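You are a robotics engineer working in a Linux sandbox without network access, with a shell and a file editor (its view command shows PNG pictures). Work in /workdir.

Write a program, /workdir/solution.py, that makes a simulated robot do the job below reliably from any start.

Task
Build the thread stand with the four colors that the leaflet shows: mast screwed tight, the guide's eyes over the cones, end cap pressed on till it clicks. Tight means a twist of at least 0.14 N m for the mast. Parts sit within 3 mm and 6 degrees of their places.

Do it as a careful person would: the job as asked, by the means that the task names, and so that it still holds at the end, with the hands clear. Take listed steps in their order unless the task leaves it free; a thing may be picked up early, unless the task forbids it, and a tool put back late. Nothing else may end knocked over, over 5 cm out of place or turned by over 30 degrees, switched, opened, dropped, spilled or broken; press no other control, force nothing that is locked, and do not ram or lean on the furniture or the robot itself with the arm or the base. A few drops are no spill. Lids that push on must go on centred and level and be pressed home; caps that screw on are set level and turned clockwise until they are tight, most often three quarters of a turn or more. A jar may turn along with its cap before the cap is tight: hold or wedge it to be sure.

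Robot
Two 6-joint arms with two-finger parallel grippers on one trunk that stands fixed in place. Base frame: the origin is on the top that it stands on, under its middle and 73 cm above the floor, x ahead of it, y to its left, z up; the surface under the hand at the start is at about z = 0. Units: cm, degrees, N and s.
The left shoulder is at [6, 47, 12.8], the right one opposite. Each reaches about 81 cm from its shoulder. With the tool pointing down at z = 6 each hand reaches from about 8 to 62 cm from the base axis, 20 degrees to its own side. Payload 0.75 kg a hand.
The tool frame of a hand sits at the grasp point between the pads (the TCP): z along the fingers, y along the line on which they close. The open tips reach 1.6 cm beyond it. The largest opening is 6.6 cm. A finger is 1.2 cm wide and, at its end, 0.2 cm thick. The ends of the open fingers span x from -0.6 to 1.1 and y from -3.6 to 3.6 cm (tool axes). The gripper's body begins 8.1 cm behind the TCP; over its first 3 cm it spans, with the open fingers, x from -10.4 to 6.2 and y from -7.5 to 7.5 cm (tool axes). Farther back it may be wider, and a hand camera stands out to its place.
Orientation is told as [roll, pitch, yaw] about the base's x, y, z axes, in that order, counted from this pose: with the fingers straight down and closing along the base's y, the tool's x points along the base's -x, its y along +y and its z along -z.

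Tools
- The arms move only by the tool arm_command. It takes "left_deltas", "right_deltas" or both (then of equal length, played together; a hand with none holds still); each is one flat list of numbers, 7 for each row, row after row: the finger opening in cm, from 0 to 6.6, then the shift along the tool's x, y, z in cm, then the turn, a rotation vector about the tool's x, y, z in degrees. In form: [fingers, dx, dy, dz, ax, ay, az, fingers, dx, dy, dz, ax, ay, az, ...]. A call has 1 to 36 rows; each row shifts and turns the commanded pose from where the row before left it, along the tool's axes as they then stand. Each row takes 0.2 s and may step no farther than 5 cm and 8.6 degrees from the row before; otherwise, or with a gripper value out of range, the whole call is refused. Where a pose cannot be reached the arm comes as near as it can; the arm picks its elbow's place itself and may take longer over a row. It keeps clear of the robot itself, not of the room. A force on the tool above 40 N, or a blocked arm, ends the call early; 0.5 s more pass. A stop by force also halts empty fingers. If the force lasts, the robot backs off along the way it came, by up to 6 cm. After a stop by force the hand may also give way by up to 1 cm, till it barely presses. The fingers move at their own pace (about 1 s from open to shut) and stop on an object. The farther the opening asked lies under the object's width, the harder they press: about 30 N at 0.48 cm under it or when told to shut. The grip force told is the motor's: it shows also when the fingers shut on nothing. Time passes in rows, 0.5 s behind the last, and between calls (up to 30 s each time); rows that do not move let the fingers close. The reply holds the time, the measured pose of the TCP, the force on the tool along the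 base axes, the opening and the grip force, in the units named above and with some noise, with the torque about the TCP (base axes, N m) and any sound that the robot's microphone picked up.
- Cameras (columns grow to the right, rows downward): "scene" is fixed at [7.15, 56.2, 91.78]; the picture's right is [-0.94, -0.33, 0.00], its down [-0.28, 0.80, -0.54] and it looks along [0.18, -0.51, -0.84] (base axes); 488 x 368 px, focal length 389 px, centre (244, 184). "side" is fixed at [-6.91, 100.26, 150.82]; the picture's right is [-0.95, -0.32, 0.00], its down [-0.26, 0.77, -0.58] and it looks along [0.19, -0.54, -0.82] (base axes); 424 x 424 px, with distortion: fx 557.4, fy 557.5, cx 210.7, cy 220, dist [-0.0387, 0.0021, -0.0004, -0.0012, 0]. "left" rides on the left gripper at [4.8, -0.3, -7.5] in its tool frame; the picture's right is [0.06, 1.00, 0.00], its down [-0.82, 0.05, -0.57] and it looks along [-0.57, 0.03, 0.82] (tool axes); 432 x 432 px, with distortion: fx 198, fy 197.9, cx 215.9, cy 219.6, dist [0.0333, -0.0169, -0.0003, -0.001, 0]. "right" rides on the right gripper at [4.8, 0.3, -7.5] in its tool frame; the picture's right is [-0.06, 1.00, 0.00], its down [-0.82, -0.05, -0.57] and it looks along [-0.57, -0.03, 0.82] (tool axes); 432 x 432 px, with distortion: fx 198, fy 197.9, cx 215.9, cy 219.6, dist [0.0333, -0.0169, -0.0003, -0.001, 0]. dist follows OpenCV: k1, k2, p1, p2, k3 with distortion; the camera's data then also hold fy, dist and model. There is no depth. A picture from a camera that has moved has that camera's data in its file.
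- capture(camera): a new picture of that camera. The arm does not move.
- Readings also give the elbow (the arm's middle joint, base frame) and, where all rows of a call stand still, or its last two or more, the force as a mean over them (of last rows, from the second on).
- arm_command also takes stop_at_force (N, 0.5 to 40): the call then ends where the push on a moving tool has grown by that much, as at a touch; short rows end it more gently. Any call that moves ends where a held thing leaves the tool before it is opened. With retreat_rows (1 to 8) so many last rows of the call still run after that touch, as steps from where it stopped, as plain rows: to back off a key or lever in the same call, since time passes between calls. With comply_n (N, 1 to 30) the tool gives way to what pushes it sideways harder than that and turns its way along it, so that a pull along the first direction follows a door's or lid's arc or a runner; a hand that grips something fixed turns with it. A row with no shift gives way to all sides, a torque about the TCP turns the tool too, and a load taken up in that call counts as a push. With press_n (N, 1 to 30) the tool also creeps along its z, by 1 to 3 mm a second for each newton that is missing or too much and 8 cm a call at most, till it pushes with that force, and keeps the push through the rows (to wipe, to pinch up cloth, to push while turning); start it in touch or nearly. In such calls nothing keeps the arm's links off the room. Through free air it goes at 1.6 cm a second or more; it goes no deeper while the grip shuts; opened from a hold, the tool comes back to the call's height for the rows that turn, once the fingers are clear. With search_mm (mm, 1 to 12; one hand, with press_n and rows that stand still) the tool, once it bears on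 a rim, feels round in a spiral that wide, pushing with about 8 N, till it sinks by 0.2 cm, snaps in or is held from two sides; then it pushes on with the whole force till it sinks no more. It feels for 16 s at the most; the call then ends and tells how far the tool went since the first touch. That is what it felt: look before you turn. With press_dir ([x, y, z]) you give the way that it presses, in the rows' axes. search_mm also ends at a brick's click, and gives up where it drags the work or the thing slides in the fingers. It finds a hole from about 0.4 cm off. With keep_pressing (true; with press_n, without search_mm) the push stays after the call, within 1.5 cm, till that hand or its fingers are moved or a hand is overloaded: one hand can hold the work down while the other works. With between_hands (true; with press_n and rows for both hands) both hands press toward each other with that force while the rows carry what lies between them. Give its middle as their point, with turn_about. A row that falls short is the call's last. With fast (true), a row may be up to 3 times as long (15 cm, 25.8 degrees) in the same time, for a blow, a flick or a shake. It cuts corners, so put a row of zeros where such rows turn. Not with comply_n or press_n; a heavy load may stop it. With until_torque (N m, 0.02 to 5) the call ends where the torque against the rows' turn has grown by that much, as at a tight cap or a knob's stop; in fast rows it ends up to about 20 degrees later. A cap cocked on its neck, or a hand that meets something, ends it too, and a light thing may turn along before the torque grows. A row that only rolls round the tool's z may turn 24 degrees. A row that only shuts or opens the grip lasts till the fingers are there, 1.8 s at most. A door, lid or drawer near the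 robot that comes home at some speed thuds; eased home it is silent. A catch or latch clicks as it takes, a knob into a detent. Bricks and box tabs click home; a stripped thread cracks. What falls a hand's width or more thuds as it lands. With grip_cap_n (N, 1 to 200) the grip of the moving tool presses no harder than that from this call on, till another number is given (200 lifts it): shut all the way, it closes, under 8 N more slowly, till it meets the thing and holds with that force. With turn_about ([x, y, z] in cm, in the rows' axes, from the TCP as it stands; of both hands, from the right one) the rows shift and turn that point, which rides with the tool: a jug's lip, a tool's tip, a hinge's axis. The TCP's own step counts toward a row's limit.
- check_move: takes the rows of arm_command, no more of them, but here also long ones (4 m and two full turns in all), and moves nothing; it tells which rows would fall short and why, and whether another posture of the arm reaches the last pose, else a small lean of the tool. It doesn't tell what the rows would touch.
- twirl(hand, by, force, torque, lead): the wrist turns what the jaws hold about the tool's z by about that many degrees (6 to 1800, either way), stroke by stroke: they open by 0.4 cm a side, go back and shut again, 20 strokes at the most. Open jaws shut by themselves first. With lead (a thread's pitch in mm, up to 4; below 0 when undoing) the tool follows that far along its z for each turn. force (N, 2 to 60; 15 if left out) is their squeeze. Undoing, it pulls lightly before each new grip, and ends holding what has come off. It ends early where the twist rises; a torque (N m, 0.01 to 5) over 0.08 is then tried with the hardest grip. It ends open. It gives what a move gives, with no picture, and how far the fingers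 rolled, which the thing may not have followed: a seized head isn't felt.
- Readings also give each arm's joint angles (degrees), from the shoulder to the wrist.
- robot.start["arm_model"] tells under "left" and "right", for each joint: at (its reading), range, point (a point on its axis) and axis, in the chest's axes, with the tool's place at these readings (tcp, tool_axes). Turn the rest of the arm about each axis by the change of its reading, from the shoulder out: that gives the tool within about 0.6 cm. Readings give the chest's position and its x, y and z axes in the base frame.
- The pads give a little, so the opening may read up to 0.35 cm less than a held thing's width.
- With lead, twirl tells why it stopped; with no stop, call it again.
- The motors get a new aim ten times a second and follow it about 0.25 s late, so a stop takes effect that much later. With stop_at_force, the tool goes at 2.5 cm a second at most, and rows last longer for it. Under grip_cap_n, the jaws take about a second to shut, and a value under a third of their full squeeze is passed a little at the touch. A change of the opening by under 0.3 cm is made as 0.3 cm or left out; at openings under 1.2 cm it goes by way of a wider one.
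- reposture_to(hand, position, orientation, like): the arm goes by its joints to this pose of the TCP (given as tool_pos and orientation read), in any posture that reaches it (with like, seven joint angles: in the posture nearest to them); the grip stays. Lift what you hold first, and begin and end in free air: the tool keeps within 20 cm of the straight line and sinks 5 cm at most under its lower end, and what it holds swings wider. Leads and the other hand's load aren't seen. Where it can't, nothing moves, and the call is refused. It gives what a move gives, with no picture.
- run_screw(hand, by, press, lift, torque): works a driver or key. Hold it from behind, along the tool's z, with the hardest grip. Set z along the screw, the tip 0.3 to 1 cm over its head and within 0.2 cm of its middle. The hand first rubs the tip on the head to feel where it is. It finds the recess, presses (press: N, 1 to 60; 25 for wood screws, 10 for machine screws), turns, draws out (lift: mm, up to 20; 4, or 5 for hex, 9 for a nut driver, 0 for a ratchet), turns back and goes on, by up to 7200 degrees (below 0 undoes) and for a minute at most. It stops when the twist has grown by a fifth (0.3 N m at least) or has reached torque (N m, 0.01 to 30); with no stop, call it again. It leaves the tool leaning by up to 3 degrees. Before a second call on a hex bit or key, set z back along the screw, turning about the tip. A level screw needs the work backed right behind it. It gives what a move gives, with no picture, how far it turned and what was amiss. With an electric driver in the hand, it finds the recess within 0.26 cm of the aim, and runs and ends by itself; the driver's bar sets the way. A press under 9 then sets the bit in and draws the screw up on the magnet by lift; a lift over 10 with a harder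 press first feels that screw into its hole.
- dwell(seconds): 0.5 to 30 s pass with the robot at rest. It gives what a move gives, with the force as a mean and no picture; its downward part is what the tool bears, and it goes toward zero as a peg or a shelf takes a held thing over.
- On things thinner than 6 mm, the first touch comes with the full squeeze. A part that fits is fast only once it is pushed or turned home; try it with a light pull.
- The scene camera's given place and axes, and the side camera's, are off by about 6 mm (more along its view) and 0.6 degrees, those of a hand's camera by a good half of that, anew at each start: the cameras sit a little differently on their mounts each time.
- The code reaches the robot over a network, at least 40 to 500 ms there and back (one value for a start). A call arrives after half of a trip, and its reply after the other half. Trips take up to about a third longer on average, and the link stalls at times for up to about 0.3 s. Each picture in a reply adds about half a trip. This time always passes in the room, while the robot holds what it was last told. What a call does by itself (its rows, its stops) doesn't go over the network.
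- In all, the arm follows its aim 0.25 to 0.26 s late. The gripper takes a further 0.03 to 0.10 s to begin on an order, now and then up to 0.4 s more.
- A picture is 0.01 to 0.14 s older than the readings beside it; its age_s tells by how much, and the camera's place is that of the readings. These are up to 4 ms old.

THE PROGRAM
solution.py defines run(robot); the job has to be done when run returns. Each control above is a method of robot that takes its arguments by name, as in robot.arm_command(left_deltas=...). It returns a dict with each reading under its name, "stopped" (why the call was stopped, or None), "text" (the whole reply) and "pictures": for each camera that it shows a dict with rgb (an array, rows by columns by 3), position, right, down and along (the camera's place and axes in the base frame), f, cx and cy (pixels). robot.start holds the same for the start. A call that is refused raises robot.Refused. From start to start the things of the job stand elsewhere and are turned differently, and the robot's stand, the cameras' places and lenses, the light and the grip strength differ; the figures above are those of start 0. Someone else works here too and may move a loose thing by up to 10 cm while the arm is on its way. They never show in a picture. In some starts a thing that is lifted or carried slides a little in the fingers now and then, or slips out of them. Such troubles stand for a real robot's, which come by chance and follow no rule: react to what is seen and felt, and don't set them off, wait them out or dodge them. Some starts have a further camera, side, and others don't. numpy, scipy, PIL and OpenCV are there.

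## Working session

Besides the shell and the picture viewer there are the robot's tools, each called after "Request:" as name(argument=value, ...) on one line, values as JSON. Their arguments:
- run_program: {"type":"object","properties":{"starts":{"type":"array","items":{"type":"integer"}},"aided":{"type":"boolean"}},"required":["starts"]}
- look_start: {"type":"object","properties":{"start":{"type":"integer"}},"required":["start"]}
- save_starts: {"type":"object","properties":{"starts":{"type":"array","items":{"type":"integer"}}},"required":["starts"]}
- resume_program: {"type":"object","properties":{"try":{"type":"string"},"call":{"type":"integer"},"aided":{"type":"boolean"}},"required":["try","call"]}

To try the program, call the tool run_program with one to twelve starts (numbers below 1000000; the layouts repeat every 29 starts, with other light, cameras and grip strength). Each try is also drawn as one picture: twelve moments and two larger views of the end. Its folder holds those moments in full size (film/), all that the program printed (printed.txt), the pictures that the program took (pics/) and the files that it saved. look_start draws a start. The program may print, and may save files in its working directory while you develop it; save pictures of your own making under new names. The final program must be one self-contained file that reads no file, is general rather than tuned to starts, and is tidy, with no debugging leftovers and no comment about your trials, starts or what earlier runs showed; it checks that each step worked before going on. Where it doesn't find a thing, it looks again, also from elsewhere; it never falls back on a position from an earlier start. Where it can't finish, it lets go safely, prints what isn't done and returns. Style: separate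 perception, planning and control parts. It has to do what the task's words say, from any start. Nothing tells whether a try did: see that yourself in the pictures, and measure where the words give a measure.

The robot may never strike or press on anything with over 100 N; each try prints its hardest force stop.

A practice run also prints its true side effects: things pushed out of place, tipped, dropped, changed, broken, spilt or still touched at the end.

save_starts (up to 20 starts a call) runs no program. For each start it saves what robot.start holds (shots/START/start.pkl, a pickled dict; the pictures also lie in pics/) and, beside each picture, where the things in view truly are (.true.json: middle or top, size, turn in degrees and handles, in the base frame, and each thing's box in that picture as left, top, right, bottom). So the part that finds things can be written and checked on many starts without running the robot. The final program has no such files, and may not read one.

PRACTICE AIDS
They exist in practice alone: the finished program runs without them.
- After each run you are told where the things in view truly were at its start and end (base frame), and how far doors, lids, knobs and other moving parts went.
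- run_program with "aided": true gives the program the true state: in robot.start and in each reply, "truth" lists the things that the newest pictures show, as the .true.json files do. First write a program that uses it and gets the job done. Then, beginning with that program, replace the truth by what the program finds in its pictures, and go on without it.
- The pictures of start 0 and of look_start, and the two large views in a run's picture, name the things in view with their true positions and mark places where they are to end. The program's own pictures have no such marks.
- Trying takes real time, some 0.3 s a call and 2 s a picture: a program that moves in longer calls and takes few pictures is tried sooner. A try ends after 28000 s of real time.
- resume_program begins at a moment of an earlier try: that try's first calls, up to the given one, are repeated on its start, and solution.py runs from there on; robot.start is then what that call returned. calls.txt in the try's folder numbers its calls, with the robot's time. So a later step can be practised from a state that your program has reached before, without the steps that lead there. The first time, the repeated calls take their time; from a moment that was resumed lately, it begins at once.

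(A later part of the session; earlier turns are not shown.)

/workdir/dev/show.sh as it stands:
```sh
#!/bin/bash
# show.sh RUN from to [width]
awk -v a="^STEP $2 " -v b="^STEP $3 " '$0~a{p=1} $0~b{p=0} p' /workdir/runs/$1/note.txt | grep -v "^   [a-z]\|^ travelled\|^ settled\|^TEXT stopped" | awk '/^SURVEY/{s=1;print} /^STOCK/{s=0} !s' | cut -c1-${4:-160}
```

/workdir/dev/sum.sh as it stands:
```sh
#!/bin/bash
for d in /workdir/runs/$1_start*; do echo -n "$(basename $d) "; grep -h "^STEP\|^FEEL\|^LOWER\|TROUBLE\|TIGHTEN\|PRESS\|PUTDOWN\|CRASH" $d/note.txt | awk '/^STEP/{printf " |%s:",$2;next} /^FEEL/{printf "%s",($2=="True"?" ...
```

Request:
run_program(starts=[115,119,123,124,125,126,127,128,129,130,132,136])

```text
start 115: the program ran to its end; ended at 760 s after 438 calls; force stops 0; side effects: none; picture: runs/040_start115/film.png
truly, at the start (base frame, cm): cone stand base middle [29.8, 2.0, 4.8], turned -90.0 degrees; cone holder middle [43.4, 36.1, 3.0], turned 151.0 degrees; cone holder middle [44.5, 26.9, 3.0], turned 18.0 degrees; cone holder middle [34.8, 24.0, 3.0], turned -90.0 degrees; cone holder middle [35.2, 39.7, 3.0], turned -168.0 degrees; blue thread cone middle [35.0, -28.5, 6.1], turned -90.0 degrees; white thread cone middle [43.2, -25.5, 6.1], turned 67.0 degrees; black thread cone middle [38.6, -37.6, 6.1], turned 7.0 degrees; beige thread cone middle [35.0, -19.5, 6.1], turned -90.0 degrees; thread guide middle [43.2, 2.0, 1.6], turned -90.0 degrees; mast middle [27.0, 41.8, 13.8], turned -90.0 degrees; end cap middle [24.0, 50.3, 1.0], turned 131.0 degrees; red thread cone middle [26.0, -28.5, 6.1], turned -90.0 degrees; green work board middle [34.5, 2.0, 0.5], turned -90.0 degrees; leaflet middle [60.0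, 18.5, 13.3], turned -89.0 degrees; peg block middle [27.0, 41.8, 2.5], turned -90.0 degrees
truly, at the end (base frame, cm): cone stand base middle [29.8, 2.0, 4.8], turned -90.0 degrees; cone holder middle [27.4, 5.9, 4.6], turned 138.0 degrees; cone holder middle [27.4, -1.7, 4.6], turned 7.0 degrees; cone holder middle [27.4, 13.3, 4.6], turned -100.0 degrees; cone holder middle [27.3, -9.2, 4.6], turned -83.0 degrees; blue thread cone middle [27.3, 13.5, 8.1], turned -100.0 degrees; white thread cone middle [27.5, 6.0, 8.1], turned 76.0 degrees; black thread cone middle [27.4, -1.6, 8.1], turned 48.0 degrees; beige thread cone middle [27.4, -9.2, 8.1], turned -78.0 degrees; thread guide middle [30.7, 2.0, 24.4], turned -90.0 degrees; mast middle [33.5, 2.0, 15.0], turned -132.0 degrees; end cap middle [33.5, 2.0, 26.1], turned -156.0 degrees; red thread cone middle [26.0, -28.5, 6.1], turned -90.0 degrees; peg block middle [27.0, 41.8, 2.5], turned -90.0 degrees
The leaflet shows: blue, white, black, beige
The thread stand is built.

start 119: the program ran to its end; ended at 879 s after 553 calls; force stops 0; side effects: none; picture: runs/040_start119/film.png
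truly, at the start (base frame, cm): cone stand base middle [26.2, -3.4, 4.8], turned -113.0 degrees; cone holder middle [26.0, 19.0, 3.0], turned -90.0 degrees; cone holder middle [43.2, 32.2, 3.0], turned -110.0 degrees; cone holder middle [34.8, 19.0, 3.0], turned -90.0 degrees; cone holder middle [43.6, 24.0, 3.0], turned 112.0 degrees; blue thread cone middle [41.0, -34.3, 6.1], turned -14.0 degrees; white thread cone middle [26.0, -24.5, 6.1], turned -90.0 degrees; black thread cone middle [33.6, -55.9, 2.2], turned -172.0 degrees; beige thread cone middle [35.0, -24.5, 6.1], turned -90.0 degrees; thread guide middle [43.2, -3.0, 1.6], turned -90.0 degrees; mast middle [27.0, 36.8, 13.8], turned -90.0 degrees; end cap middle [40.2, 40.1, 1.9], turned 90.0 degrees; red thread cone middle [26.0, -33.5, 6.1], turned -90.0 degrees; green work board middle [34.5, -3.0, 0.5], turned -90.0 degrees; leaflet middle [60.6, 7.0, 13.3], turned -90.0 degrees; peg block middle [27.0, 36.8, 2.5], turned -90.0 degrees
truly, at the end (base frame, cm): cone stand base middle [26.2, -3.5, 4.8], turned -113.0 degrees; cone holder middle [25.4, 1.0, 4.6], turned -119.0 degrees; cone holder middle [19.4, -12.8, 4.6], turned -116.0 degrees; cone holder middle [28.4, 7.8, 4.6], turned -110.0 degrees; cone holder middle [22.4, -5.9, 4.6], turned 115.0 degrees; blue thread cone middle [28.4, 7.7, 8.1], turned 30.0 degrees; white thread cone middle [25.3, 1.1, 8.1], turned -41.0 degrees; black thread cone middle [22.5, -5.9, 8.1], turned -143.0 degrees; beige thread cone middle [19.4, -12.9, 8.1], turned -52.0 degrees; thread guide middle [27.0, -3.8, 24.4], turned -113.0 degrees; mast middle [29.6, -4.9, 15.0], turned -122.0 degrees; end cap middle [29.6, -4.9, 26.1], turned -12.0 degrees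; red thread cone middle [26.0, -33.5, 6.1], turned -90.0 degrees; peg block middle [27.0, 36.8, 2.5], turned -90.0 degrees
The leaflet shows: blue, white, black, beige
white cone: stopped in row 7 (right hand): the held thing left the tool; the commanded pose is now the measured one
beige cone: a beige cone is no longer where it was
The thread stand is built.

start 123: the program ran to its end; ended at 644 s after 430 calls; force stops 0; side effects: none; picture: runs/040_start123/film.png
truly, at the start (base frame, cm): cone stand base middle [23.4, -0.5, 4.6], turned 130.0 degrees; cone holder middle [34.1, 29.3, 3.0], turned 51.0 degrees; cone holder middle [35.3, 48.0, 2.7], turned -73.0 degrees; cone holder middle [34.3, 21.2, 3.0], turned -3.0 degrees; cone holder middle [44.5, 42.9, 3.0], turned -34.0 degrees; blue thread cone middle [45.9, -24.8, 6.1], turned -13.0 degrees; white thread cone middle [31.3, -40.4, 6.1], turned -1.0 degrees; black thread cone middle [40.0, -37.7, 6.1], turned -162.0 degrees; beige thread cone middle [35.7, -19.8, 6.1], turned -89.0 degrees; thread guide middle [44.4, 23.1, 1.6], turned 91.0 degrees; mast middle [27.1, 41.4, 13.8], turned -89.0 degrees; end cap middle [33.1, 39.1, 1.9], turned -123.0 degrees; red thread cone middle [26.8, -28.9, 6.1], turned -89.0 degrees; green work board middle [35.0, 1.7, 0.5], turned -89.0 degrees; leaflet middle [61.9, 15.3, 13.3], turned -85.0 degrees; peg block middle [27.1, 41.4, 2.5], turned -89.0 degrees
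truly, at the end (base frame, cm): cone stand base middle [23.0, -0.7, 4.6], turned 132.0 degrees; cone holder middle [27.4, -1.8, 4.4], turned 7.0 degrees; cone holder middle [17.3, 9.3, 4.1], turned -173.0 degrees; cone holder middle [32.5, -7.3, 4.6], turned -50.0 degrees; cone holder middle [22.3, 3.8, 4.3], turned -104.0 degrees; blue thread cone middle [32.3, -7.2, 8.2], turned 28.0 degrees; white thread cone middle [27.3, -1.6, 8.0], turned 74.0 degrees; black thread cone middle [22.4, 3.9, 7.8], turned -30.0 degrees; beige thread cone middle [17.3, 9.3, 7.7], turned -30.0 degrees; thread guide middle [21.8, -1.3, 24.1], turned 131.0 degrees; mast middle [20.0, -3.2, 14.6], turned -132.0 degrees; end cap middle [19.6, -3.2, 25.8], turned 174.0 degrees; red thread cone middle [26.9, -29.0, 6.1], turned -89.0 degrees; peg block middle [27.1, 41.4, 2.5], turned -89.0 degrees
The leaflet shows: blue, white, black, beige
The thread stand is built.

start 124: the program ran to its end; ended at 705 s after 456 calls; force stops 0; side effects: none; picture: runs/040_start124/film.png
truly, at the start (base frame, cm): cone stand base middle [29.8, 7.0, 4.8], turned -90.0 degrees; cone holder middle [26.0, 29.0, 3.0], turned -90.0 degrees; cone holder middle [26.0, 37.8, 3.0], turned -90.0 degrees; cone holder middle [34.8, 29.0, 3.0], turned -90.0 degrees; cone holder middle [42.6, 53.3, 2.7], turned 93.0 degrees; blue thread cone middle [40.5, -25.8, 6.1], turned -40.0 degrees; white thread cone middle [26.0, -14.5, 6.1], turned -90.0 degrees; black thread cone middle [33.1, -36.2, 6.1], turned 179.0 degrees; beige thread cone middle [35.0, -14.5, 6.1], turned -90.0 degrees; thread guide middle [43.2, 7.0, 1.6], turned -90.0 degrees; mast middle [27.0, 46.8, 13.8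], turned -90.0 degrees; end cap middle [44.7, 37.6, 1.9], turned 162.0 degrees; green work board middle [34.5, 7.0, 0.5], turned -90.0 degrees; red thread cone middle [26.0, -23.5, 6.1], turned -90.0 degrees; leaflet middle [61.9, 18.8, 13.3], turned -87.0 degrees; peg block middle [27.0, 46.8, 2.5], turned -90.0 degrees
truly, at the end (base frame, cm): cone stand base middle [29.8, 7.0, 4.8], turned -90.0 degrees; cone holder middle [27.3, 10.8, 4.6], turned -96.0 degrees; cone holder middle [27.3, -4.3, 4.6], turned -166.0 degrees; cone holder middle [27.3, 18.2, 4.6], turned -106.0 degrees; cone holder middle [27.3, 3.3, 4.6], turned 17.0 degrees; blue thread cone middle [27.3, 18.2, 8.1], turned 53.0 degrees; white thread cone middle [27.4, 10.9, 8.1], turned 12.0 degrees; black thread cone middle [27.2, 3.4, 8.1], turned -131.0 degrees; beige thread cone middle [27.3, -4.3, 8.1], turned -77.0 degrees; thread guide middle [30.6, 7.0, 24.4], turned -90.0 degrees; mast middle [33.5, 7.0, 15.0], turned -136.0 degrees; end cap middle [33.5, 7.0, 26.1], turned 84.0 degrees; red thread cone middle [26.0, -23.5, 6.1], turned -90.0 degrees; peg block middle [26.9, 46.8, 2.5], turned -90.0 degrees
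The leaflet shows: blue, white, black, beige
The thread stand is built.

start 125: the program ran to its end; ended at 729 s after 436 calls; force stops 0; side effects: none; picture: runs/040_start125/film.png
truly, at the start (base frame, cm): cone stand base middle [29.8, 7.0, 4.8], turned -90.0 degrees; cone holder middle [26.0, 29.0, 3.0], turned -90.0 degrees; cone holder middle [26.0, 37.8, 3.0], turned -90.0 degrees; cone holder middle [35.3, 27.0, 3.0], turned 11.0 degrees; cone holder middle [43.0, 51.4, 3.0], turned -91.0 degrees; blue thread cone middle [33.3, -25.0, 6.1], turned -2.0 degrees; white thread cone middle [47.4, -17.2, 6.1], turned 55.0 degrees; black thread cone middle [44.3, -25.6, 6.1], turned -172.0 degrees; beige thread cone middle [35.0, -14.5, 6.1], turned -90.0 degrees; thread guide middle [43.2, 7.0, 1.6], turned -90.0 degrees; mast middle [27.0, 46.8, 13.8], turned -96.0 degrees; end cap middle [40.0, 43.1, 1.9], turned -11.0 degrees; leaflet middle [59.9, 22.9, 13.3], turned -88.0 degrees; peg block middle [27.0, 46.8, 2.5], turned -90.0 degrees; red thread cone middle [26.0, -23.5, 6.1], turned -90.0 degrees; green work board middle [34.5, 7.0, 0.5], turned -90.0 degrees
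truly, at the end (base frame, cm): cone stand base middle [29.8, 7.0, 4.8], turned -90.0 degrees; cone holder middle [27.3, 18.2, 4.6], turned -92.0 degrees; cone holder middle [27.3, -4.2, 4.6], turned 178.0 degrees; cone holder middle [27.3, 10.8, 4.6], turned -15.0 degrees; cone holder middle [27.4, 3.3, 4.6], turned -161.0 degrees; blue thread cone middle [27.4, 18.3, 8.1], turned 81.0 degrees; white thread cone middle [27.4, 10.9, 8.1], turned 176.0 degrees; black thread cone middle [27.4, 3.3, 8.1], turned -133.0 degrees; beige thread cone middle [27.3, -4.1, 8.1], turned -77.0 degrees; thread guide middle [30.6, 7.0, 24.4], turned -90.0 degrees; mast middle [33.5, 7.0, 15.0], turned -142.0 degrees; end cap middle [33.5, 7.0, 26.1], turned -47.0 degrees; red thread cone middle [26.0, -23.5, 6.1], turned -90.0 degrees; peg block middle [27.0, 46.8, 2.5], turned -90.0 degrees
The leaflet shows: blue, white, black, beige
blue cone: a blue cone is no longer where it was
The thread stand is built.

start 126: the program ran to its end; ended at 674 s after 445 calls; force stops 0; side effects: none; picture: runs/040_start126/film.png
truly, at the start (base frame, cm): cone stand base middle [23.0, 0.4, 4.6], turned 123.0 degrees; cone holder middle [43.7, 34.1, 3.0], turned 103.0 degrees; cone holder middle [26.0, 32.8, 3.0], turned -90.0 degrees; cone holder middle [34.8, 24.0, 3.0], turned -90.0 degrees; cone holder middle [36.0, 33.4, 3.0], turned -19.0 degrees; blue thread cone middle [44.2, -26.1, 6.1], turned 30.0 degrees; white thread cone middle [37.0, -38.9, 6.1], turned -47.0 degrees; black thread cone middle [26.0, -37.5, 6.1], turned -90.0 degrees; beige thread cone middle [35.0, -19.5, 6.1], turned -90.0 degrees; thread guide middle [43.2, 2.0, 1.6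], turned -90.0 degrees; mast middle [27.0, 41.8, 13.8], turned -90.0 degrees; end cap middle [43.2, 26.7, 1.9], turned -140.0 degrees; red thread cone middle [26.0, -28.5, 6.1], turned -90.0 degrees; green work board middle [34.5, 2.0, 0.5], turned -90.0 degrees; leaflet middle [61.2, 18.6, 13.3], turned -85.0 degrees; peg block middle [27.0, 41.8, 2.5], turned -90.0 degrees
truly, at the end (base frame, cm): cone stand base middle [22.8, 0.4, 4.6], turned 124.0 degrees; cone holder middle [27.0, -1.3, 4.5], turned 77.0 degrees; cone holder middle [18.6, 11.1, 4.2], turned 151.0 degrees; cone holder middle [31.2, -7.6, 4.6], turned -169.0 degrees; cone holder middle [22.7, 4.9, 4.3], turned -63.0 degrees; blue thread cone middle [31.1, -7.5, 8.2], turned 60.0 degrees; white thread cone middle [26.9, -1.2, 8.0], turned 31.0 degrees; black thread cone middle [22.6, 5.1, 7.9], turned -167.0 degrees; beige thread cone middle [18.6, 11.1, 7.7], turned -65.0 degrees; thread guide middle [21.3, -0.1, 24.1], turned 124.0 degrees; mast middle [19.4, -1.7, 14.6], turned -160.0 degrees; end cap middle [19.0, -1.7, 25.8], turned 146.0 degrees; red thread cone middle [26.0, -28.5, 6.1], turned -90.0 degrees; peg block middle [27.0, 41.8, 2.5], turned -90.0 degrees
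The leaflet shows: blue, white, black, beige
The thread stand is built.

start 127: the program ran to its end; ended at 695 s after 477 calls; force stops 0; side effects: none; picture: runs/040_start127/film.png
truly, at the start (base frame, cm): cone stand base middle [26.0, 1.6, 4.8], turned 72.0 degrees; cone holder middle [44.1, 36.6, 3.0], turned 103.0 degrees; cone holder middle [26.0, 32.8, 3.0], turned -90.0 degrees; cone holder middle [34.8, 24.0, 3.0], turned -90.0 degrees; cone holder middle [40.4, 46.6, 3.0], turned 80.0 degrees; blue thread cone middle [33.1, -32.3, 6.1], turned 98.0 degrees; white thread cone middle [43.6, -29.1, 6.1], turned -146.0 degrees; black thread cone middle [32.2, -41.6, 6.1], turned 92.0 degrees; beige thread cone middle [35.0, -19.5, 6.1], turned -90.0 degrees; thread guide middle [43.4, 4.7, 1.6], turned -93.0 degrees; mast middle [27.0, 41.8, 13.8], turned -90.0 degrees; end cap middle [41.5, 27.9, 1.9], turned 123.0 degrees; red thread cone middle [26.0, -28.5, 6.1], turned -90.0 degrees; green work board middle [34.5, 2.0, 0.5], turned -90.0 degrees; leaflet middle [62.7, 13.9, 13.3], turned -90.0 degrees; peg block middle [27.0, 41.8, 2.5], turned -90.0 degrees
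truly, at the end (base frame, cm): cone stand base middle [26.0, 1.6, 4.8], turned 72.0 degrees; cone holder middle [29.5, 4.4, 4.6], turned 37.0 degrees; cone holder middle [31.9, 11.4, 4.6], turned -96.0 degrees; cone holder middle [24.9, -9.9, 4.6], turned -77.0 degrees; cone holder middle [27.3, -2.7, 4.6], turned 17.0 degrees; blue thread cone middle [25.0, -10.0, 8.1], turned -163.0 degrees; white thread cone middle [27.3, -2.6, 8.1], turned -111.0 degrees; black thread cone middle [29.4, 4.4, 8.1], turned 125.0 degrees; beige thread cone middle [31.9, 11.4, 8.1], turned -47.0 degrees; thread guide middle [43.4, 4.7, 1.6], turned -93.0 degrees; mast middle [24.1, -6.1, 12.3], turned 157.0 degrees; end cap middle [41.5, 27.9, 1.9], turned 123.0 degrees; red thread cone middle [26.0, -28.5, 6.1], turned -90.0 degrees; peg block middle [27.0, 41.8, 2.5], turned -90.0 degrees
The leaflet shows: blue, white, black, beige
mast: the fingers did not close on the mast as they should
mast: there is no mast that can be brought to its seat
mast: there is no mast that can be brought to its seat
mast: there is no mast that can be brought to its seat
mast: there is no mast that can be brought to its seat
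mast: there is no mast that can be brought to its seat
Stopped: gave up on the mast. Not done: mast, thread guide, end cap.

start 128: the program ran to its end; ended at 765 s after 461 calls; force stops 0; side effects: none; picture: runs/040_start128/film.png
truly, at the start (base frame, cm): cone stand base middle [29.8, 2.0, 4.8], turned -90.0 degrees; cone holder middle [26.0, 24.0, 3.0], turned -90.0 degrees; cone holder middle [42.1, 43.2, 3.0], turned 26.0 degrees; cone holder middle [35.5, 22.0, 3.0], turned -144.0 degrees; cone holder middle [46.2, 25.2, 3.0], turned -173.0 degrees; blue thread cone middle [38.5, -28.1, 6.1], turned -62.0 degrees; white thread cone middle [26.0, -19.5, 6.1], turned -90.0 degrees; black thread cone middle [38.6, -38.5, 6.1], turned -50.0 degrees; beige thread cone middle [34.3, -18.1, 6.1], turned 76.0 degrees; thread guide middle [43.2, 2.0, 1.6], turned -90.0 degrees; mast middle [27.0, 41.8, 13.8], turned -90.0 degrees; end cap middle [47.3, 32.9, 1.9], turned -37.0 degrees; red thread cone middle [26.0, -28.5, 6.1], turned -90.0 degrees; green work board middle [34.5, 2.0, 0.5], turned -90.0 degrees; peg block middle [27.0, 41.8, 2.5], turned -90.0 degrees; leaflet middle [62.1, 6.5, 13.3], turned -93.0 degrees
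truly, at the end (base frame, cm): cone stand base middle [29.8, 2.0, 4.8], turned -90.0 degrees; cone holder middle [27.3, 13.3, 4.6], turned -92.0 degrees; cone holder middle [27.3, -1.7, 4.6], turned -41.0 degrees; cone holder middle [27.3, 5.8, 4.6], turned -174.0 degrees; cone holder middle [27.3, -9.3, 4.6], turned 158.0 degrees; blue thread cone middle [27.3, 13.4, 8.1], turned -175.0 degrees; white thread cone middle [27.3, 5.8, 8.1], turned 14.0 degrees; black thread cone middle [27.3, -1.7, 8.1], turned -1.0 degrees; beige thread cone middle [27.4, -9.1, 8.1], turned 85.0 degrees; thread guide middle [30.6, 1.9, 24.4], turned -90.0 degrees; mast middle [33.5, 2.0, 15.0], turned -141.0 degrees; end cap middle [33.5, 2.0, 26.1], turned -98.0 degrees; red thread cone middle [26.0, -28.5, 6.1], turned -90.0 degrees; peg block middle [27.0, 41.8, 2.5], turned -90.0 degrees
The leaflet shows: blue, white, black, beige
The thread stand is built.

start 129: the program ran to its end; ended at 762 s after 478 calls; force stops 0; side effects: none; picture: runs/040_start129/film.png
truly, at the start (base frame, cm): cone stand base middle [25.6, 3.4, 4.8], turned 89.0 degrees; cone holder middle [44.6, 40.1, 3.0], turned 54.0 degrees; cone holder middle [34.7, 33.1, 3.0], turned 126.0 degrees; cone holder middle [34.8, 24.0, 3.0], turned -90.0 degrees; cone holder middle [35.0, 42.0, 3.0], turned 81.0 degrees; blue thread cone middle [33.2, -50.8, 2.2], turned -153.0 degrees; white thread cone middle [26.0, -19.5, 6.1], turned -90.0 degrees; black thread cone middle [45.6, -25.0, 6.1], turned 73.0 degrees; beige thread cone middle [35.0, -19.5, 6.1], turned -90.0 degrees; thread guide middle [43.2, 2.0, 1.6], turned -90.0 degrees; mast middle [27.0, 41.8, 13.8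], turned -90.0 degrees; end cap middle [44.0, 31.1, 1.9], turned -81.0 degrees; red thread cone middle [26.0, -28.5, 6.1], turned -90.0 degrees; green work board middle [34.5, 2.0, 0.5], turned -90.0 degrees; peg block middle [27.0, 41.8, 2.5], turned -90.0 degrees; leaflet middle [63.3, 9.2, 13.3], turned -89.0 degrees
truly, at the end (base frame, cm): cone stand base middle [25.5, 3.4, 4.8], turned 89.0 degrees; cone holder middle [28.0, -0.3, 4.6], turned 9.0 degrees; cone holder middle [28.1, 7.1, 4.6], turned 85.0 degrees; cone holder middle [27.9, -7.9, 4.6], turned -109.0 degrees; cone holder middle [28.2, 14.6, 4.6], turned 156.0 degrees; blue thread cone middle [28.0, -7.8, 8.1], turned 88.0 degrees; white thread cone middle [28.0, -0.2, 8.1], turned -66.0 degrees; black thread cone middle [28.2, 7.0, 8.1], turned 147.0 degrees; beige thread cone middle [28.2, 14.6, 8.1], turned -14.0 degrees; thread guide middle [24.7, 3.4, 24.4], turned 89.0 degrees; mast middle [21.8, 3.5, 15.0], turned -137.0 degrees; end cap middle [21.8, 3.5, 26.1], turned -107.0 degrees; red thread cone middle [26.0, -28.5, 6.1], turned -90.0 degrees; peg block middle [27.0, 41.8, 2.5], turned -90.0 degrees
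The leaflet shows: blue, white, black, beige
The thread stand is built.

start 130: the program ran to its end; ended at 793 s after 459 calls; force stops 0; side effects: none; picture: runs/040_start130/film.png
truly, at the start (base frame, cm): cone stand base middle [24.9, 0.8, 4.8], turned 100.0 degrees; cone holder middle [26.0, 24.0, 3.0], turned -90.0 degrees; cone holder middle [45.4, 35.1, 3.0], turned -23.0 degrees; cone holder middle [34.8, 24.0, 3.0], turned -90.0 degrees; cone holder middle [43.1, 46.2, 3.0], turned -159.0 degrees; blue thread cone middle [35.4, -31.2, 6.1], turned 56.0 degrees; white thread cone middle [44.8, -25.1, 6.1], turned 111.0 degrees; black thread cone middle [32.9, -51.3, 2.2], turned -7.0 degrees; beige thread cone middle [35.0, -19.5, 6.1], turned -90.0 degrees; thread guide middle [39.5, -0.3, 1.6], turned 92.0 degrees; mast middle [27.0, 41.8, 13.8], turned -90.0 degrees; end cap middle [36.5, 44.4, 1.9], turned 77.0 degrees; red thread cone middle [26.0, -28.5, 6.1], turned -90.0 degrees; green work board middle [34.5, 2.0, 0.5], turned -90.0 degrees; peg block middle [27.0, 41.8, 2.5], turned -90.0 degrees; leaflet middle [61.5, 10.6, 13.3], turned -87.0 degrees
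truly, at the end (base frame, cm): cone stand base middle [23.0, 1.2, 4.8], turned 95.0 degrees; cone holder middle [26.4, -9.7, 4.6], turned -105.0 degrees; cone holder middle [24.5, 12.7, 4.6], turned -112.0 degrees; cone holder middle [25.2, 5.2, 4.6], turned -114.0 degrees; cone holder middle [25.9, -2.2, 4.6], turned 129.0 degrees; blue thread cone middle [26.4, -9.6, 8.1], turned 78.0 degrees; white thread cone middle [26.0, -2.2, 8.1], turned 147.0 degrees; black thread cone middle [25.2, 5.4, 8.1], turned -3.0 degrees; beige thread cone middle [24.6, 12.7, 8.1], turned -60.0 degrees; thread guide middle [22.1, 1.1, 24.4], turned 94.0 degrees; mast middle [19.3, 0.9, 15.0], turned -149.0 degrees; end cap middle [19.3, 0.9, 26.1], turned 39.0 degrees; red thread cone middle [26.0, -28.5, 6.1], turned -90.0 degrees; peg block middle [27.0, 41.8, 2.5], turned -90.0 degrees
The leaflet shows: blue, white, black, beige
mast: stopped in row 20 (right hand): the held thing left the tool; the commanded pose is now the measured one
The thread stand is built.

start 132: the program ran to its end; ended at 1072 s after 636 calls; force stops 0; side effects: none; picture: runs/040_start132/film.png
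truly, at the start (base frame, cm): cone stand base middle [29.8, 2.0, 4.8], turned -90.0 degrees; cone holder middle [26.0, 24.0, 3.0], turned -90.0 degrees; cone holder middle [43.3, 37.5, 3.0], turned -154.0 degrees; cone holder middle [34.8, 24.0, 3.0], turned -90.0 degrees; cone holder middle [35.5, 43.9, 3.0], turned -9.0 degrees; blue thread cone middle [38.7, -38.3, 6.1], turned -72.0 degrees; white thread cone middle [26.0, -19.5, 6.1], turned -90.0 degrees; black thread cone middle [38.4, -29.2, 6.1], turned -139.0 degrees; beige thread cone middle [35.0, -19.5, 6.1], turned -90.0 degrees; thread guide middle [43.2, 2.0, 1.6], turned -90.0 degrees; mast middle [27.0, 41.8, 13.8], turned -90.0 degrees; end cap middle [43.1, 48.7, 1.1], turned -168.0 degrees; red thread cone middle [26.0, -28.5, 6.1], turned -90.0 degrees; green work board middle [34.5, 2.0, 0.5], turned -90.0 degrees; peg block middle [27.0, 41.8, 2.5], turned -90.0 degrees; leaflet middle [62.8, 17.3, 13.3], turned -88.0 degrees
truly, at the end (base frame, cm): cone stand base middle [29.8, 2.0, 4.8], turned -90.0 degrees; cone holder middle [27.3, -1.7, 4.6], turned -113.0 degrees; cone holder middle [27.3, 13.2, 4.6], turned 175.0 degrees; cone holder middle [27.3, 5.8, 4.6], turned -122.0 degrees; cone holder middle [27.4, -9.2, 4.6], turned 43.0 degrees; blue thread cone middle [27.4, 13.2, 8.1], turned -30.0 degrees; white thread cone middle [27.3, 5.9, 8.1], turned 3.0 degrees; black thread cone middle [27.2, -1.7, 8.1], turned -100.0 degrees; beige thread cone middle [27.5, -9.3, 8.1], turned -70.0 degrees; thread guide middle [30.6, 2.1, 24.4], turned -90.0 degrees; mast middle [33.5, 2.1, 15.0], turned -124.0 degrees; end cap middle [33.5, 2.1, 26.1], turned 100.0 degrees; red thread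 cone middle [26.0, -28.5, 6.1], turned -90.0 degrees; peg block middle [27.0, 41.8, 2.5], turned -90.0 degrees
The leaflet shows: blue, white, black, beige
The thread stand is built.

start 136: the program ran to its end; ended at 1008 s after 542 calls; force stops 0; side effects: none; picture: runs/040_start136/film.png
truly, at the start (base frame, cm): cone stand base middle [29.8, 2.0, 4.8], turned -90.0 degrees; cone holder middle [42.0, 29.8, 3.0], turned 106.0 degrees; cone holder middle [40.4, 48.4, 2.6], turned -76.0 degrees; cone holder middle [34.8, 24.0, 3.0], turned -90.0 degrees; cone holder middle [45.0, 37.4, 3.0], turned -94.0 degrees; blue thread cone middle [35.0, -28.5, 6.1], turned -90.0 degrees; white thread cone middle [26.0, -19.5, 6.1], turned -90.0 degrees; black thread cone middle [35.5, -36.1, 6.1], turned -108.0 degrees; beige thread cone middle [35.0, -19.5, 6.1], turned -90.0 degrees; thread guide middle [44.3, 4.8, 1.6], turned -96.0 degrees; mast middle [27.0, 41.8, 13.8], turned -90.0 degrees; end cap middle [34.3, 32.5, 1.9], turned 180.0 degrees; red thread cone middle [26.0, -28.5, 6.1], turned -90.0 degrees; green work board middle [34.5, 2.0, 0.5], turned -90.0 degrees; leaflet middle [61.6, 16.5, 13.3], turned -88.0 degrees; peg block middle [27.0, 41.8, 2.5], turned -90.0 degrees
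truly, at the end (base frame, cm): cone stand base middle [29.8, 2.0, 4.8], turned -90.0 degrees; cone holder middle [27.4, 5.8, 4.6], turned 107.0 degrees; cone holder middle [27.3, -1.7, 4.6], turned -168.0 degrees; cone holder middle [27.3, 13.2, 4.6], turned -98.0 degrees; cone holder middle [27.3, -9.2, 4.6], turned 179.0 degrees; blue thread cone middle [27.4, 13.2, 8.1], turned 41.0 degrees; white thread cone middle [27.4, 5.9, 8.1], turned 18.0 degrees; black thread cone middle [27.4, -1.6, 8.1], turned -62.0 degrees; beige thread cone middle [27.4, -9.3, 8.1], turned -81.0 degrees; thread guide middle [30.7, 1.9, 24.4], turned -90.0 degrees; mast middle [33.5, 2.0, 15.0], turned 156.0 degrees; end cap middle [33.5, 2.0, 26.1], turned 145.0 degrees; red thread cone middle [26.0, -28.5, 6.1], turned -90.0 degrees; peg block middle [27.0, 41.8, 2.5], turned -90.0 degrees
The leaflet shows: blue, white, black, beige
cone holder: a cone holder is no longer where it was
The thread stand is built.
```

```bash
cd /workdir && dev/sum.sh 040 | grep -v TROUBLE; dev/show.sh 040_start127 8 9 175 | awk '/TROUBLE/{c++} c<2' | grep -v " n1 " | head -60
```

```text
040_start115  |0:+ |1:+ |2:+ |3:+ |4:-+ |5:+ |6:+ |7:+ |8:-+TT |9:>+ |10:+-PT CALLS 438 MB 267 cpu 59.59
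040_start119  |0:+ |1:+ |2:+L+ |3:+ |4:+ |5:!+ |6:>+ |7:!+ |8:--+TT |9:>+ |10:>+-PT CALLS 553 MB 268 cpu 79.9
040_start123  |0:-+ |1:+ |2:+ |3:+ |4:+ |5:+ |6:+ |7:+ |8:-+TT |9:>+ |10:+-PT CALLS 430 MB 268 cpu 63.71
040_start124  |0:+ |1:+ |2:+ |3:+ |4:>+ |5:-+ |6:+ |7:+ |8:--+TT |9:>+ |10:+-PT CALLS 456 MB 267 cpu 56.43
040_start125  |0:+ |1:+ |2:+ |3:+ |4:!>+ |5:-+ |6:+ |7:+ |8:+TT |9:+ |10:+-PT CALLS 436 MB 266 cpu 58.61
040_start126  |0:-+ |1:+ |2:+ |3:+ |4:+ |5:+ |6:+ |7:-+ |8:-+TT |9:+ |10:-+-PT CALLS 445 MB 267 cpu 57.27
040_start127  |0:+ |1:+ |2:+ |3:+ |4:+ |5:+ |6:+ |7:>+ |8:->-+!!!!!!! CALLS 477 MB 267 cpu 69.34
040_start128  |0:+ |1:+ |2:+ |3:-+ |4:--+ |5:+ |6:+ |7:+ |8:+TT |9:>+ |10:+-PT CALLS 461 MB 266 cpu 51.08
040_start129  |0:+ |1:+ |2:+ |3:+ |4:>+ |5:+ |6:>+ |7:>+ |8:--+TT |9:>+ |10:+-PT CALLS 478 MB 269 cpu 67.29
040_start130  |0:+ |1:+ |2:+ |3:+ |4:+ |5:+ |6:>-+ |7:>+ |8:+!TT |9:+ |10:+-PT CALLS 459 MB 266 cpu 65.3
040_start132  |0:+ |1:+ |2:+ |3:+ |4:---+ |5:+ |6:+ |7:+ |8:---------+TT |9:>-+ |10:>---+-PT CALLS 636 MB 267 cpu 77.45
040_start136  |0:+ |1:!+ |2:+ |3:+ |4:>+ |5:+ |6:+ |7:+ |8:-+TT |9:>+ |10:----+-PT CALLS 542 MB 268 cpu 65.98
STEP 8 mast MB 267
PICK mast left lean 0 p[27.23 41.57  2.52] t0.1/-25 y179.8 q [ 14. -26. 117.  -0.  90.   4.]
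  #234 343.8s  l n20 [26.72, 42.18, 28.46] [1.2, 0.0, -10.5] F[4.3, -1.3, 3.9] T[0.09, 0.14, 0.01] g4.63/0 
 refit mast v70 1 p[27.21 41.64  2.52] t0.1/-49 y179.8 moved [-0.02  0.06  0.01] 0.92/147 
  #236 345.7s  l n5 [27.13, 42.19, 22.18] [2.3, 2.0, -10.7] F[0.8, -0.8, 1.9] T[-0.06, 0.06, 0.02] g4.63/0 
  #237 347.2s  l n2 [27.13, 42.15, 22.06] [2.1, 2.0, -10.7] F[1.5, -0.7, 5.2] T[-0.07, -0.07, -0.04] g2.48/33 
  #238 349.1s  l n6 [27.08, 42.15, 25.9] [1.8, 2.2, -10.7] F[-4.3, 1.1, -5.2] T[0.02, -0.16, -0.02] g2.48/33 
 load v71 slid [ 0.03  0.04 -0.02] turned [ 0.14 -0.17  0.  ] 0.98/60 WIDE  g2.48
INSERT left q [ 70.  26.  51.  -1. 104. -11.]
  #240 354.2s  l n15 [22.9, 2.92, 27.58] [2.1, 2.8, -80.3] F[-4.4, 11.5, -8.6] T[-0.01, -0.07, 0.0] g2.48/33 
 blind v72 g2.48
  #242 355.8s  l n3 [25.1, 3.0, 27.46] [2.1, 2.6, -79.9] F[-5.7, 11.4, -8.6] T[-0.18, -0.06, 0.0] g2.48/33 
 load v73 slid [-0.01 -0.05 -0.02] turned [0.1  0.15 0.  ] 0.97/56 WIDE  g2.48
 refit base v73 1 p[26.17  1.45  0.86] t0.2/-171 y71.9 moved [ 0.01 -0.02  0.  ] 0.98/108 
  #244 358.8s  l n6 [22.52, 3.04, 25.5] [1.8, 1.7, -80.5] F[1.2, -3.9, 4.6] T[0.17, 0.02, 0.02] g2.48/32 
FEEL False off [ 0.09 -0.23] h [0.96 0.85 0.66 0.5  0.13 0.13 0.12 0.13 0.13 0.12 0.11 0.13 0.13 0.1 ] side [0.31 0.15 0.08 0.13 0.24 0.22 0.1  0.1  0.15 0.07 0.14 0.31 0.25 0
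  #258 371.7s  l n4 [22.78, 2.72, 25.37] [2.0, 3.4, -80.4] F[-4.5, 12.1, -7.1] T[-0.12, -0.04, 0.04] g2.48/33 
 blind v74 g2.48
  #260 373.4s  l n4 [25.52, 2.43, 25.37] [2.2, 3.7, -80.1] F[-5.2, 12.8, -8.4] T[-0.17, -0.04, -0.02] g2.48/33 
 load v75 slid [0.18 0.03 5.29] turned [-0.29 -2.61 -0.05] 0.97/58 WIDE  g2.48
 refit base v75 1 p[26.18  1.45  0.86] t0.2/-172 y71.9 moved [ 0.01  0.01 -0.  ] 0.97/113 
INSERT left q [  70.   24.   44.   -1.  108. -162.]
  #262 380.6s  l n26 [21.69, 5.29, 33.04] [-1.4, 2.9, 128.2] F[-3.9, 10.7, -10.0] T[-0.04, -0.07, 0.06] g2.48/33 
 load v76 slid [ 0.  0. -0.] turned [0. 0. 0.] 0.42/64 WIDE LOST g2.48
  #264 383.3s  l n4 [18.84, 4.36, 33.06] [-1.5, 3.6, 128.0] F[4.1, -13.4, 8.7] T[0.14, 0.1, 0.0] g2.48/32 
 load v77 slid [ 0.  0. -0.] turned [0. 0. 0.] 0.32/50 WIDE LOST g2.48
 refit base v77 1 p[26.19  1.53  0.85] t0.2/-173 y71.7 moved [ 0.01  0.07 -0.  ] 0.98/109 
PUTDOWN left p[16.03  1.94 24.84] t176.5/-3 y0.0
  #266 388.0s  l n12 [16.23, 2.36, 28.62] [-1.5, 4.5, 179.7] F[0.6, -2.7, 3.4] T[0.15, -0.03, 0.04] g2.48/33 
 load v78 slid [ 0.  0. -0.] turned [0. 0. 0.] 0.33/53 WIDE LOST g2.48
  #268 390.9s  l n4 [16.29, 2.36, 25.46] [-1.2, 4.9, 179.6] F[2.7, -13.3, 3.9] T[0.14, 0.1, -0.01] g2.48/33 
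  #269 392.7s  l n5 [16.11, 2.34, 24.42] [-1.1, 4.6, 179.2] F[1.4, -12.4, 4.3] T[0.16, 0.1, -0.02] g2.48/33 
  #270 393.8s  l n2 [16.1, 2.35, 24.39] [-1.1, 4.6, 179.2] F[0.6, -5.2, 1.5] T[0.11, -0.03, -0.02] g2.48/33 
  #271 396.1s  l n2 [16.1, 2.35, 24.4] [-1.1, 4.6, 179.2] F[0.0, 2.5, -1.6] T[-0.13, 0.03, -0.04] g3.98/0 
  #272 398.0s  l n6 [15.74, 2.4, 30.52] [-1.1, 4.6, 179.4] F[-1.9, 11.4, -7.8] T[-0.13, -0.04, 0.01] g3.98/0 
 refit mast v79 1 p[16.85  2.01  0.  ] t0.0/171 y9.5 moved [0.48 0.21 0.  ] 0.87/130 
PICK mast left lean 0 p[16.85  2.01  0.  ] t0.0/171 y9.5 q [76. 21. 67.  0. 92.  7.]
  #274 403.1s  l n19 [16.96, 2.48, 25.43] [1.6, 0.9, -69.7] F[-2.5, 10.3, -5.8] T[-0.17, -0.02, -0.05] g4.58/0 
 refit mast v80 1 p[16.85  2.01  0.  ] t0.0/-53 y9.5 moved [-0.   -0.01  0.  ] 0.73/104 0.73/104 
  #276 405.1s  l n5 [17.21, 2.34, 20.02] [1.6, 0.6, -69.5] F[3.3, -11.6, 2.8] T[0.14, 0.06, -0.03] g4.58/0 
  #278 407.4s  l n2 [16.99, 2.58, 19.45] [1.4, 2.1, -69.4] F[-0.8, 3.9, 1.8] T[-0.33, -0.05, -0.01] g2.48/33 
  #279 409.3s  l n6 [16.97, 2.65, 23.21] [1.4, 2.6, -69.3] F[-1.8, 10.3, -6.2] T[-0.14, -0.05, -0.02] g2.48/33 
 load v81 slid [ 0.09 -0.01 -0.01] turned [-0.15 -0.64 -0.  ] 0.94/49 WIDE  g2.48
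INSERT left q [ 69.  26.  51.   0. 104.   2.]
  #281 412.7s  l n7 [22.67, 3.2, 27.73] [1.7, 2.4, -68.0] F[-4.6, 11.4, -8.2] T[0.02, 0.07, -0.05] g2.48/33 
 blind v82 g2.48
  #283 414.3s  l n3 [24.76, 3.53, 27.75] [1.6, 2.5, -67.9] F[-4.9, 10.5, -7.7] T[-0.04, -0.01, 0.04] g2.48/33 
 load v83 slid [-0.01 -0.03 -0.02] turned [0.16 0.09 0.  ] 0.86/50 WIDE  g2.48
 refit base v83 1 p[26.17  1.43  0.86] t0.2/-173 y71.9 moved [-0.01 -0.1   0.  ] 0.96/104 
  #285 417.2s  l n6 [22.51, 3.34, 25.33] [0.9, 2.4, -68.1] F[1.4, -3.9, 3.0] T[0.16, 0.0, 0.04] g2.48/33 
FEEL False off [-0.02  0.03] h [0.86 0.63 0.53 0.37 0.26 0.07 0.06 0.08 0.07] side [0.33 0.17 0.1  0.09 0.33 0.04 0.17 0.04 0.03] Fz 7.1
  #294 425.9s  l n4 [22.73, 3.04, 25.88] [1.5, 2.9, -68.0] F[-4.3, 11.8, -7.5] T[-0.15, -0.06, 0.03] g2.48/33 
 blind v84 g2.48
  #296 427.5s  l n3 [25.19, 3.03, 25.94] [1.6, 3.2, -67.8] F[-5.8, 12.7, -8.1] T[-0.17, 0.01, 0.01] g2.48/33 
 load v85 slid [ 0.03 -0.26  5.45] turned [-0.35 -3.17 -0.01] 0.84/49 WIDE  g2.48
 refit base v85 1 p[26.18  1.43  0.86] t0.2/-174 y71.9 moved [0.01 0.   0.  ] 0.96/109 
AIMED [ 0.   -0.04  0.  ]
INSERT left q [ 69.  23.  45.   2. 107. 150.]
  #298 434.4s  l n25 [21.98, 4.74, 33.04] [-1.6, 3.0, 80.4] F[-4.0, 10.8, -9.2] T[0.03, 0.03, -0.06] g2.48/33 
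 blind v86 g2.48
```

```bash
cd /workdir && dev/show.sh 040_start130 8 9 175 | awk '/^SCREW/{p=1} p' | awk '/TROUBLE/{c++} c<1 || n++<5' | head -60
```

```text
SCREW
  #300 473.8s  l n34 [24.66, 36.63, 33.4] [1.8, -0.1, -19.5] F[2.9, -2.6, 3.9] T[-0.04, 0.05, -0.06] g4.00/0 
  #301 477.5s  r n14 [21.68, -0.32, 29.07] [2.4, -6.7, 74.9] F[-0.3, 0.6, 3.6] T[-0.18, 0.11, 0.03] g4.59/0 
 refit base v82 1 p[25.02  0.6   0.89] t0.5/-156 y100.9 moved [-0.   -0.07  0.01] 0.98/98 
 refit mast v82 1 p[21.38 -0.12  4.27] t0.1/-7 y30.9 moved [-0.08  0.07  0.04] 0.78/125 0.78/125 
  #303 479.8s  r n5 [21.13, -0.29, 23.53] [1.9, 0.2, 75.2] F[1.7, 3.1, 3.5] T[-0.21, 0.14, 0.05] g4.59/0 
  #304 485.2s  r n23 [20.99, -0.33, 23.69] [-1.8, -0.7, -125.3] F[0.7, 4.1, -1.9] T[0.11, -0.1, 0.01] g4.59/0 
  #305 487.8s {'grip_cap_n': 12} r n2 [20.98, -0.43, 23.85] [-1.8, -0.8, -125.2] F[-0.6, -5.4, -2.6] T[0.2, -0.14, 0.0] g2.52/10 
  #306 498.6s {'until_torque': 0.1} r n36 [20.88, -0.47, 24.24] [-0.4, 2.2, -30.4] F[-3.0, -8.0, -12.4] T[0.19, 0.0, 0.05] g2.52/10 
  #307 500.7s {'until_torque': 0.1} r n7 [20.87, -0.47, 24.25] [-1.8, 1.2, -74.9] F[-0.5, -4.2, -8.8] T[-0.1, 0.18, 0.07] g2.52/10 
  #308 501.9s  r n2 [20.87, -0.49, 24.26] [-1.9, 0.9, -74.9] F[-3.7, -10.5, -11.3] T[0.1, -0.05, -0.02] g2.52/10 
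  #309 503.3s {'grip_cap_n': 200} r n2 [20.92, -0.35, 24.29] [-1.7, 1.2, -74.9] F[4.1, 9.1, 4.6] T[-0.22, -0.03, 0.02] g4.62/0 
  #310 511.2s  r n36 [21.0, -0.46, 23.4] [-0.3, -2.1, -169.8] F[-1.5, -5.4, -4.0] T[0.18, 0.0, 0.0] g4.62/0 
  #311 513.4s  r n7 [21.0, -0.46, 23.57] [-1.7, -1.2, -125.2] F[1.6, 3.7, 2.0] T[-0.08, 0.11, 0.02] g4.62/0 
  #312 514.4s  r n1 [21.11, -0.15, 23.58] [-1.9, -0.3, -125.2] F[4.0, 10.1, 3.5] T[-0.19, 0.11, 0.04] g4.62/0 
  #313 515.4s  r n1 [21.09, -0.27, 23.6] [-1.8, -0.5, -125.2] F[0.3, 1.6, -2.5] T[0.21, 0.01, 0.02] g4.62/0 
  #314 518.1s {'grip_cap_n': 12} r n2 [20.98, -0.34, 23.98] [-1.7, -0.4, -125.1] F[-0.5, -0.1, 0.8] T[0.2, 0.03, -0.01] g2.52/10 
  #315 527.4s {'until_torque': 0.1} r n36 [20.77, -0.4, 24.07] [-0.6, 1.9, -30.3] F[-3.8, -10.8, -10.6] T[-0.07, 0.07, 0.06] g2.52/10 
  #316 529.6s {'until_torque': 0.1} r n7 [20.84, -0.36, 24.08] [-1.7, 1.0, -74.7] F[-2.7, -7.7, -7.3] T[0.14, -0.05, 0.03] g2.52/10 
  #317 530.8s  r n2 [20.83, -0.4, 24.11] [-1.8, 0.9, -74.7] F[-3.3, -8.2, -11.5] T[0.29, -0.1, 0.05] g2.55/10 
  #318 532.2s {'grip_cap_n': 200} r n2 [20.85, -0.45, 24.18] [-1.8, 0.8, -74.7] F[-0.1, 0.7, -1.7] T[0.12, 0.05, -0.01] g4.62/0 
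  #319 540.2s  r n36 [20.92, -0.34, 23.48] [-0.6, -1.9, -169.7] F[-0.2, -3.0, -3.7] T[0.2, -0.03, 0.0] g4.62/0 
  #320 542.3s  r n7 [20.98, -0.31, 23.8] [-1.9, -0.6, -125.3] F[1.9, 7.4, 3.6] T[-0.18, 0.13, 0.0] g4.62/0 
  #321 544.9s {'grip_cap_n': 12} r n2 [21.0, -0.33, 23.8] [-1.9, -0.6, -124.9] F[2.4, 4.1, 2.6] T[0.01, -0.06, -0.02] g2.52/10 
  #322 554.1s {'until_torque': 0.1} r n36 [20.79, -0.35, 23.82] [-0.9, 2.1, -29.9] F[-0.2, -1.2, -3.4] T[-0.23, 0.26, 0.09] g2.52/9 
  #323 556.3s {'until_torque': 0.1} r n7 [20.85, -0.32, 23.82] [-2.0, 1.0, -74.3] F[-0.5, -2.3, -5.2] T[-0.11, 0.18, 0.05] g2.52/10 
  #324 557.5s  r n2 [20.85, -0.32, 23.82] [-2.0, 1.0, -74.3] F[4.0, 11.1, 7.7] T[-0.33, 0.02, -0.05] g2.52/10 
  #325 558.8s {'grip_cap_n': 200} r n2 [20.89, -0.33, 23.84] [-1.9, 1.0, -74.3] F[-0.2, -0.3, -1.8] T[0.18, 0.02, 0.01] g4.62/0 
  #326 566.8s  r n36 [21.07, -0.39, 23.72] [-0.7, -1.8, -169.6] F[-0.1, -0.6, -0.8] T[-0.01, 0.09, 0.01] g4.62/0 
  #327 569.0s  r n7 [21.09, -0.4, 23.71] [-1.7, -0.8, -125.1] F[-2.6, -6.4, -4.6] T[0.18, -0.12, -0.03] g4.62/0 
  #328 571.7s {'grip_cap_n': 12} r n2 [20.97, -0.34, 23.73] [-1.8, -0.7, -124.7] F[-1.2, -3.7, 0.0] T[0.18, -0.14, -0.08] g2.52/10 
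  #329 581.0s {'until_torque': 0.1} r n36 [20.81, -0.36, 23.72] [-1.0, 2.0, -30.1] F[-1.6, -5.8, -4.1] T[-0.25, 0.06, 0.05] g2.52/10 
  #330 583.1s {'until_torque': 0.1} r n7 [20.87, -0.32, 23.69] [-2.1, 0.8, -74.5] F[1.6, 1.9, 2.1] T[-0.34, 0.1, 0.05] g2.52/10 
  #331 584.3s  r n2 [20.87, -0.32, 23.69] [-2.1, 0.8, -74.6] F[2.3, 5.9, 3.5] T[-0.25, 0.02, -0.01] g2.52/10 
  #332 585.9s {'grip_cap_n': 200} r n2 [20.86, -0.26, 23.79] [-2.1, 1.2, -74.6] F[2.4, 7.1, 3.3] T[-0.16, 0.09, -0.01] g4.62/0 
  #333 593.9s  r n36 [21.09, -0.3, 23.45] [-0.6, -1.7, -169.8] F[1.9, 4.6, 1.9] T[0.16, -0.04, -0.02] g4.62/0 
  #334 596.0s  r n7 [21.07, -0.38, 23.45] [-1.5, -1.1, -124.8] F[1.6, 4.9, 1.8] T[0.01, 0.06, 0.01] g4.62/0 
  #335 597.0s  r n1 [21.07, -0.32, 23.84] [-1.7, -0.3, -124.8] F[1.1, 2.1, -1.8] T[-0.22, 0.1, -0.01] g4.62/0 
  #336 599.6s {'grip_cap_n': 12} r n2 [21.08, -0.22, 24.18] [-2.0, 0.3, -124.7] F[3.1, 10.0, 1.3] T[-0.22, 0.14, 0.03] g2.52/10 
  #337 605.4s {'until_torque': 0.1} r n36 [20.78, -1.09, 25.05] [1.9, -0.9, 98.2] F[-1.0, 2.5, 4.8] T[0.11, -0.12, 0.03] g0.00/11 stopped in row 20 (right hand): the held thin
TROUBLE stopped in row 20 (right hand): the held thing left the tool; the commanded pose is now the measured one ['do', 'outer', 'screw', 'follow', 'send']
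  #338 606.3s {'grip_cap_n': 200} l n1 [24.55, 36.83, 33.38] [1.9, -0.2, -19.3] F[0.2, 0.0, -0.4] T[0.0, 0.0, -0.01] g4.00/0 r n1 [21.13, -1.18, 25.14] [1.7, -1.0, 97.7] F[-1.
  #339 607.5s  r n2 [21.64, -1.22, 25.32] [1.4, -1.4, 97.2] F[0.7, 1.8, -2.2] T[-0.09, -0.03, -0.02] g0.00/11 
  #340 609.0s  r n2 [21.66, -1.14, 25.56] [1.1, -1.8, 97.2] F[3.1, 6.0, 2.5] T[-0.2, 0.12, 0.02] g2.00/0 
  #341 611.0s  r n6 [21.95, -1.72, 32.6] [-3.8, -10.4, 97.2] F[0.1, 0.0, -4.0] T[0.22, -0.03, 0.05] g2.00/0 
```

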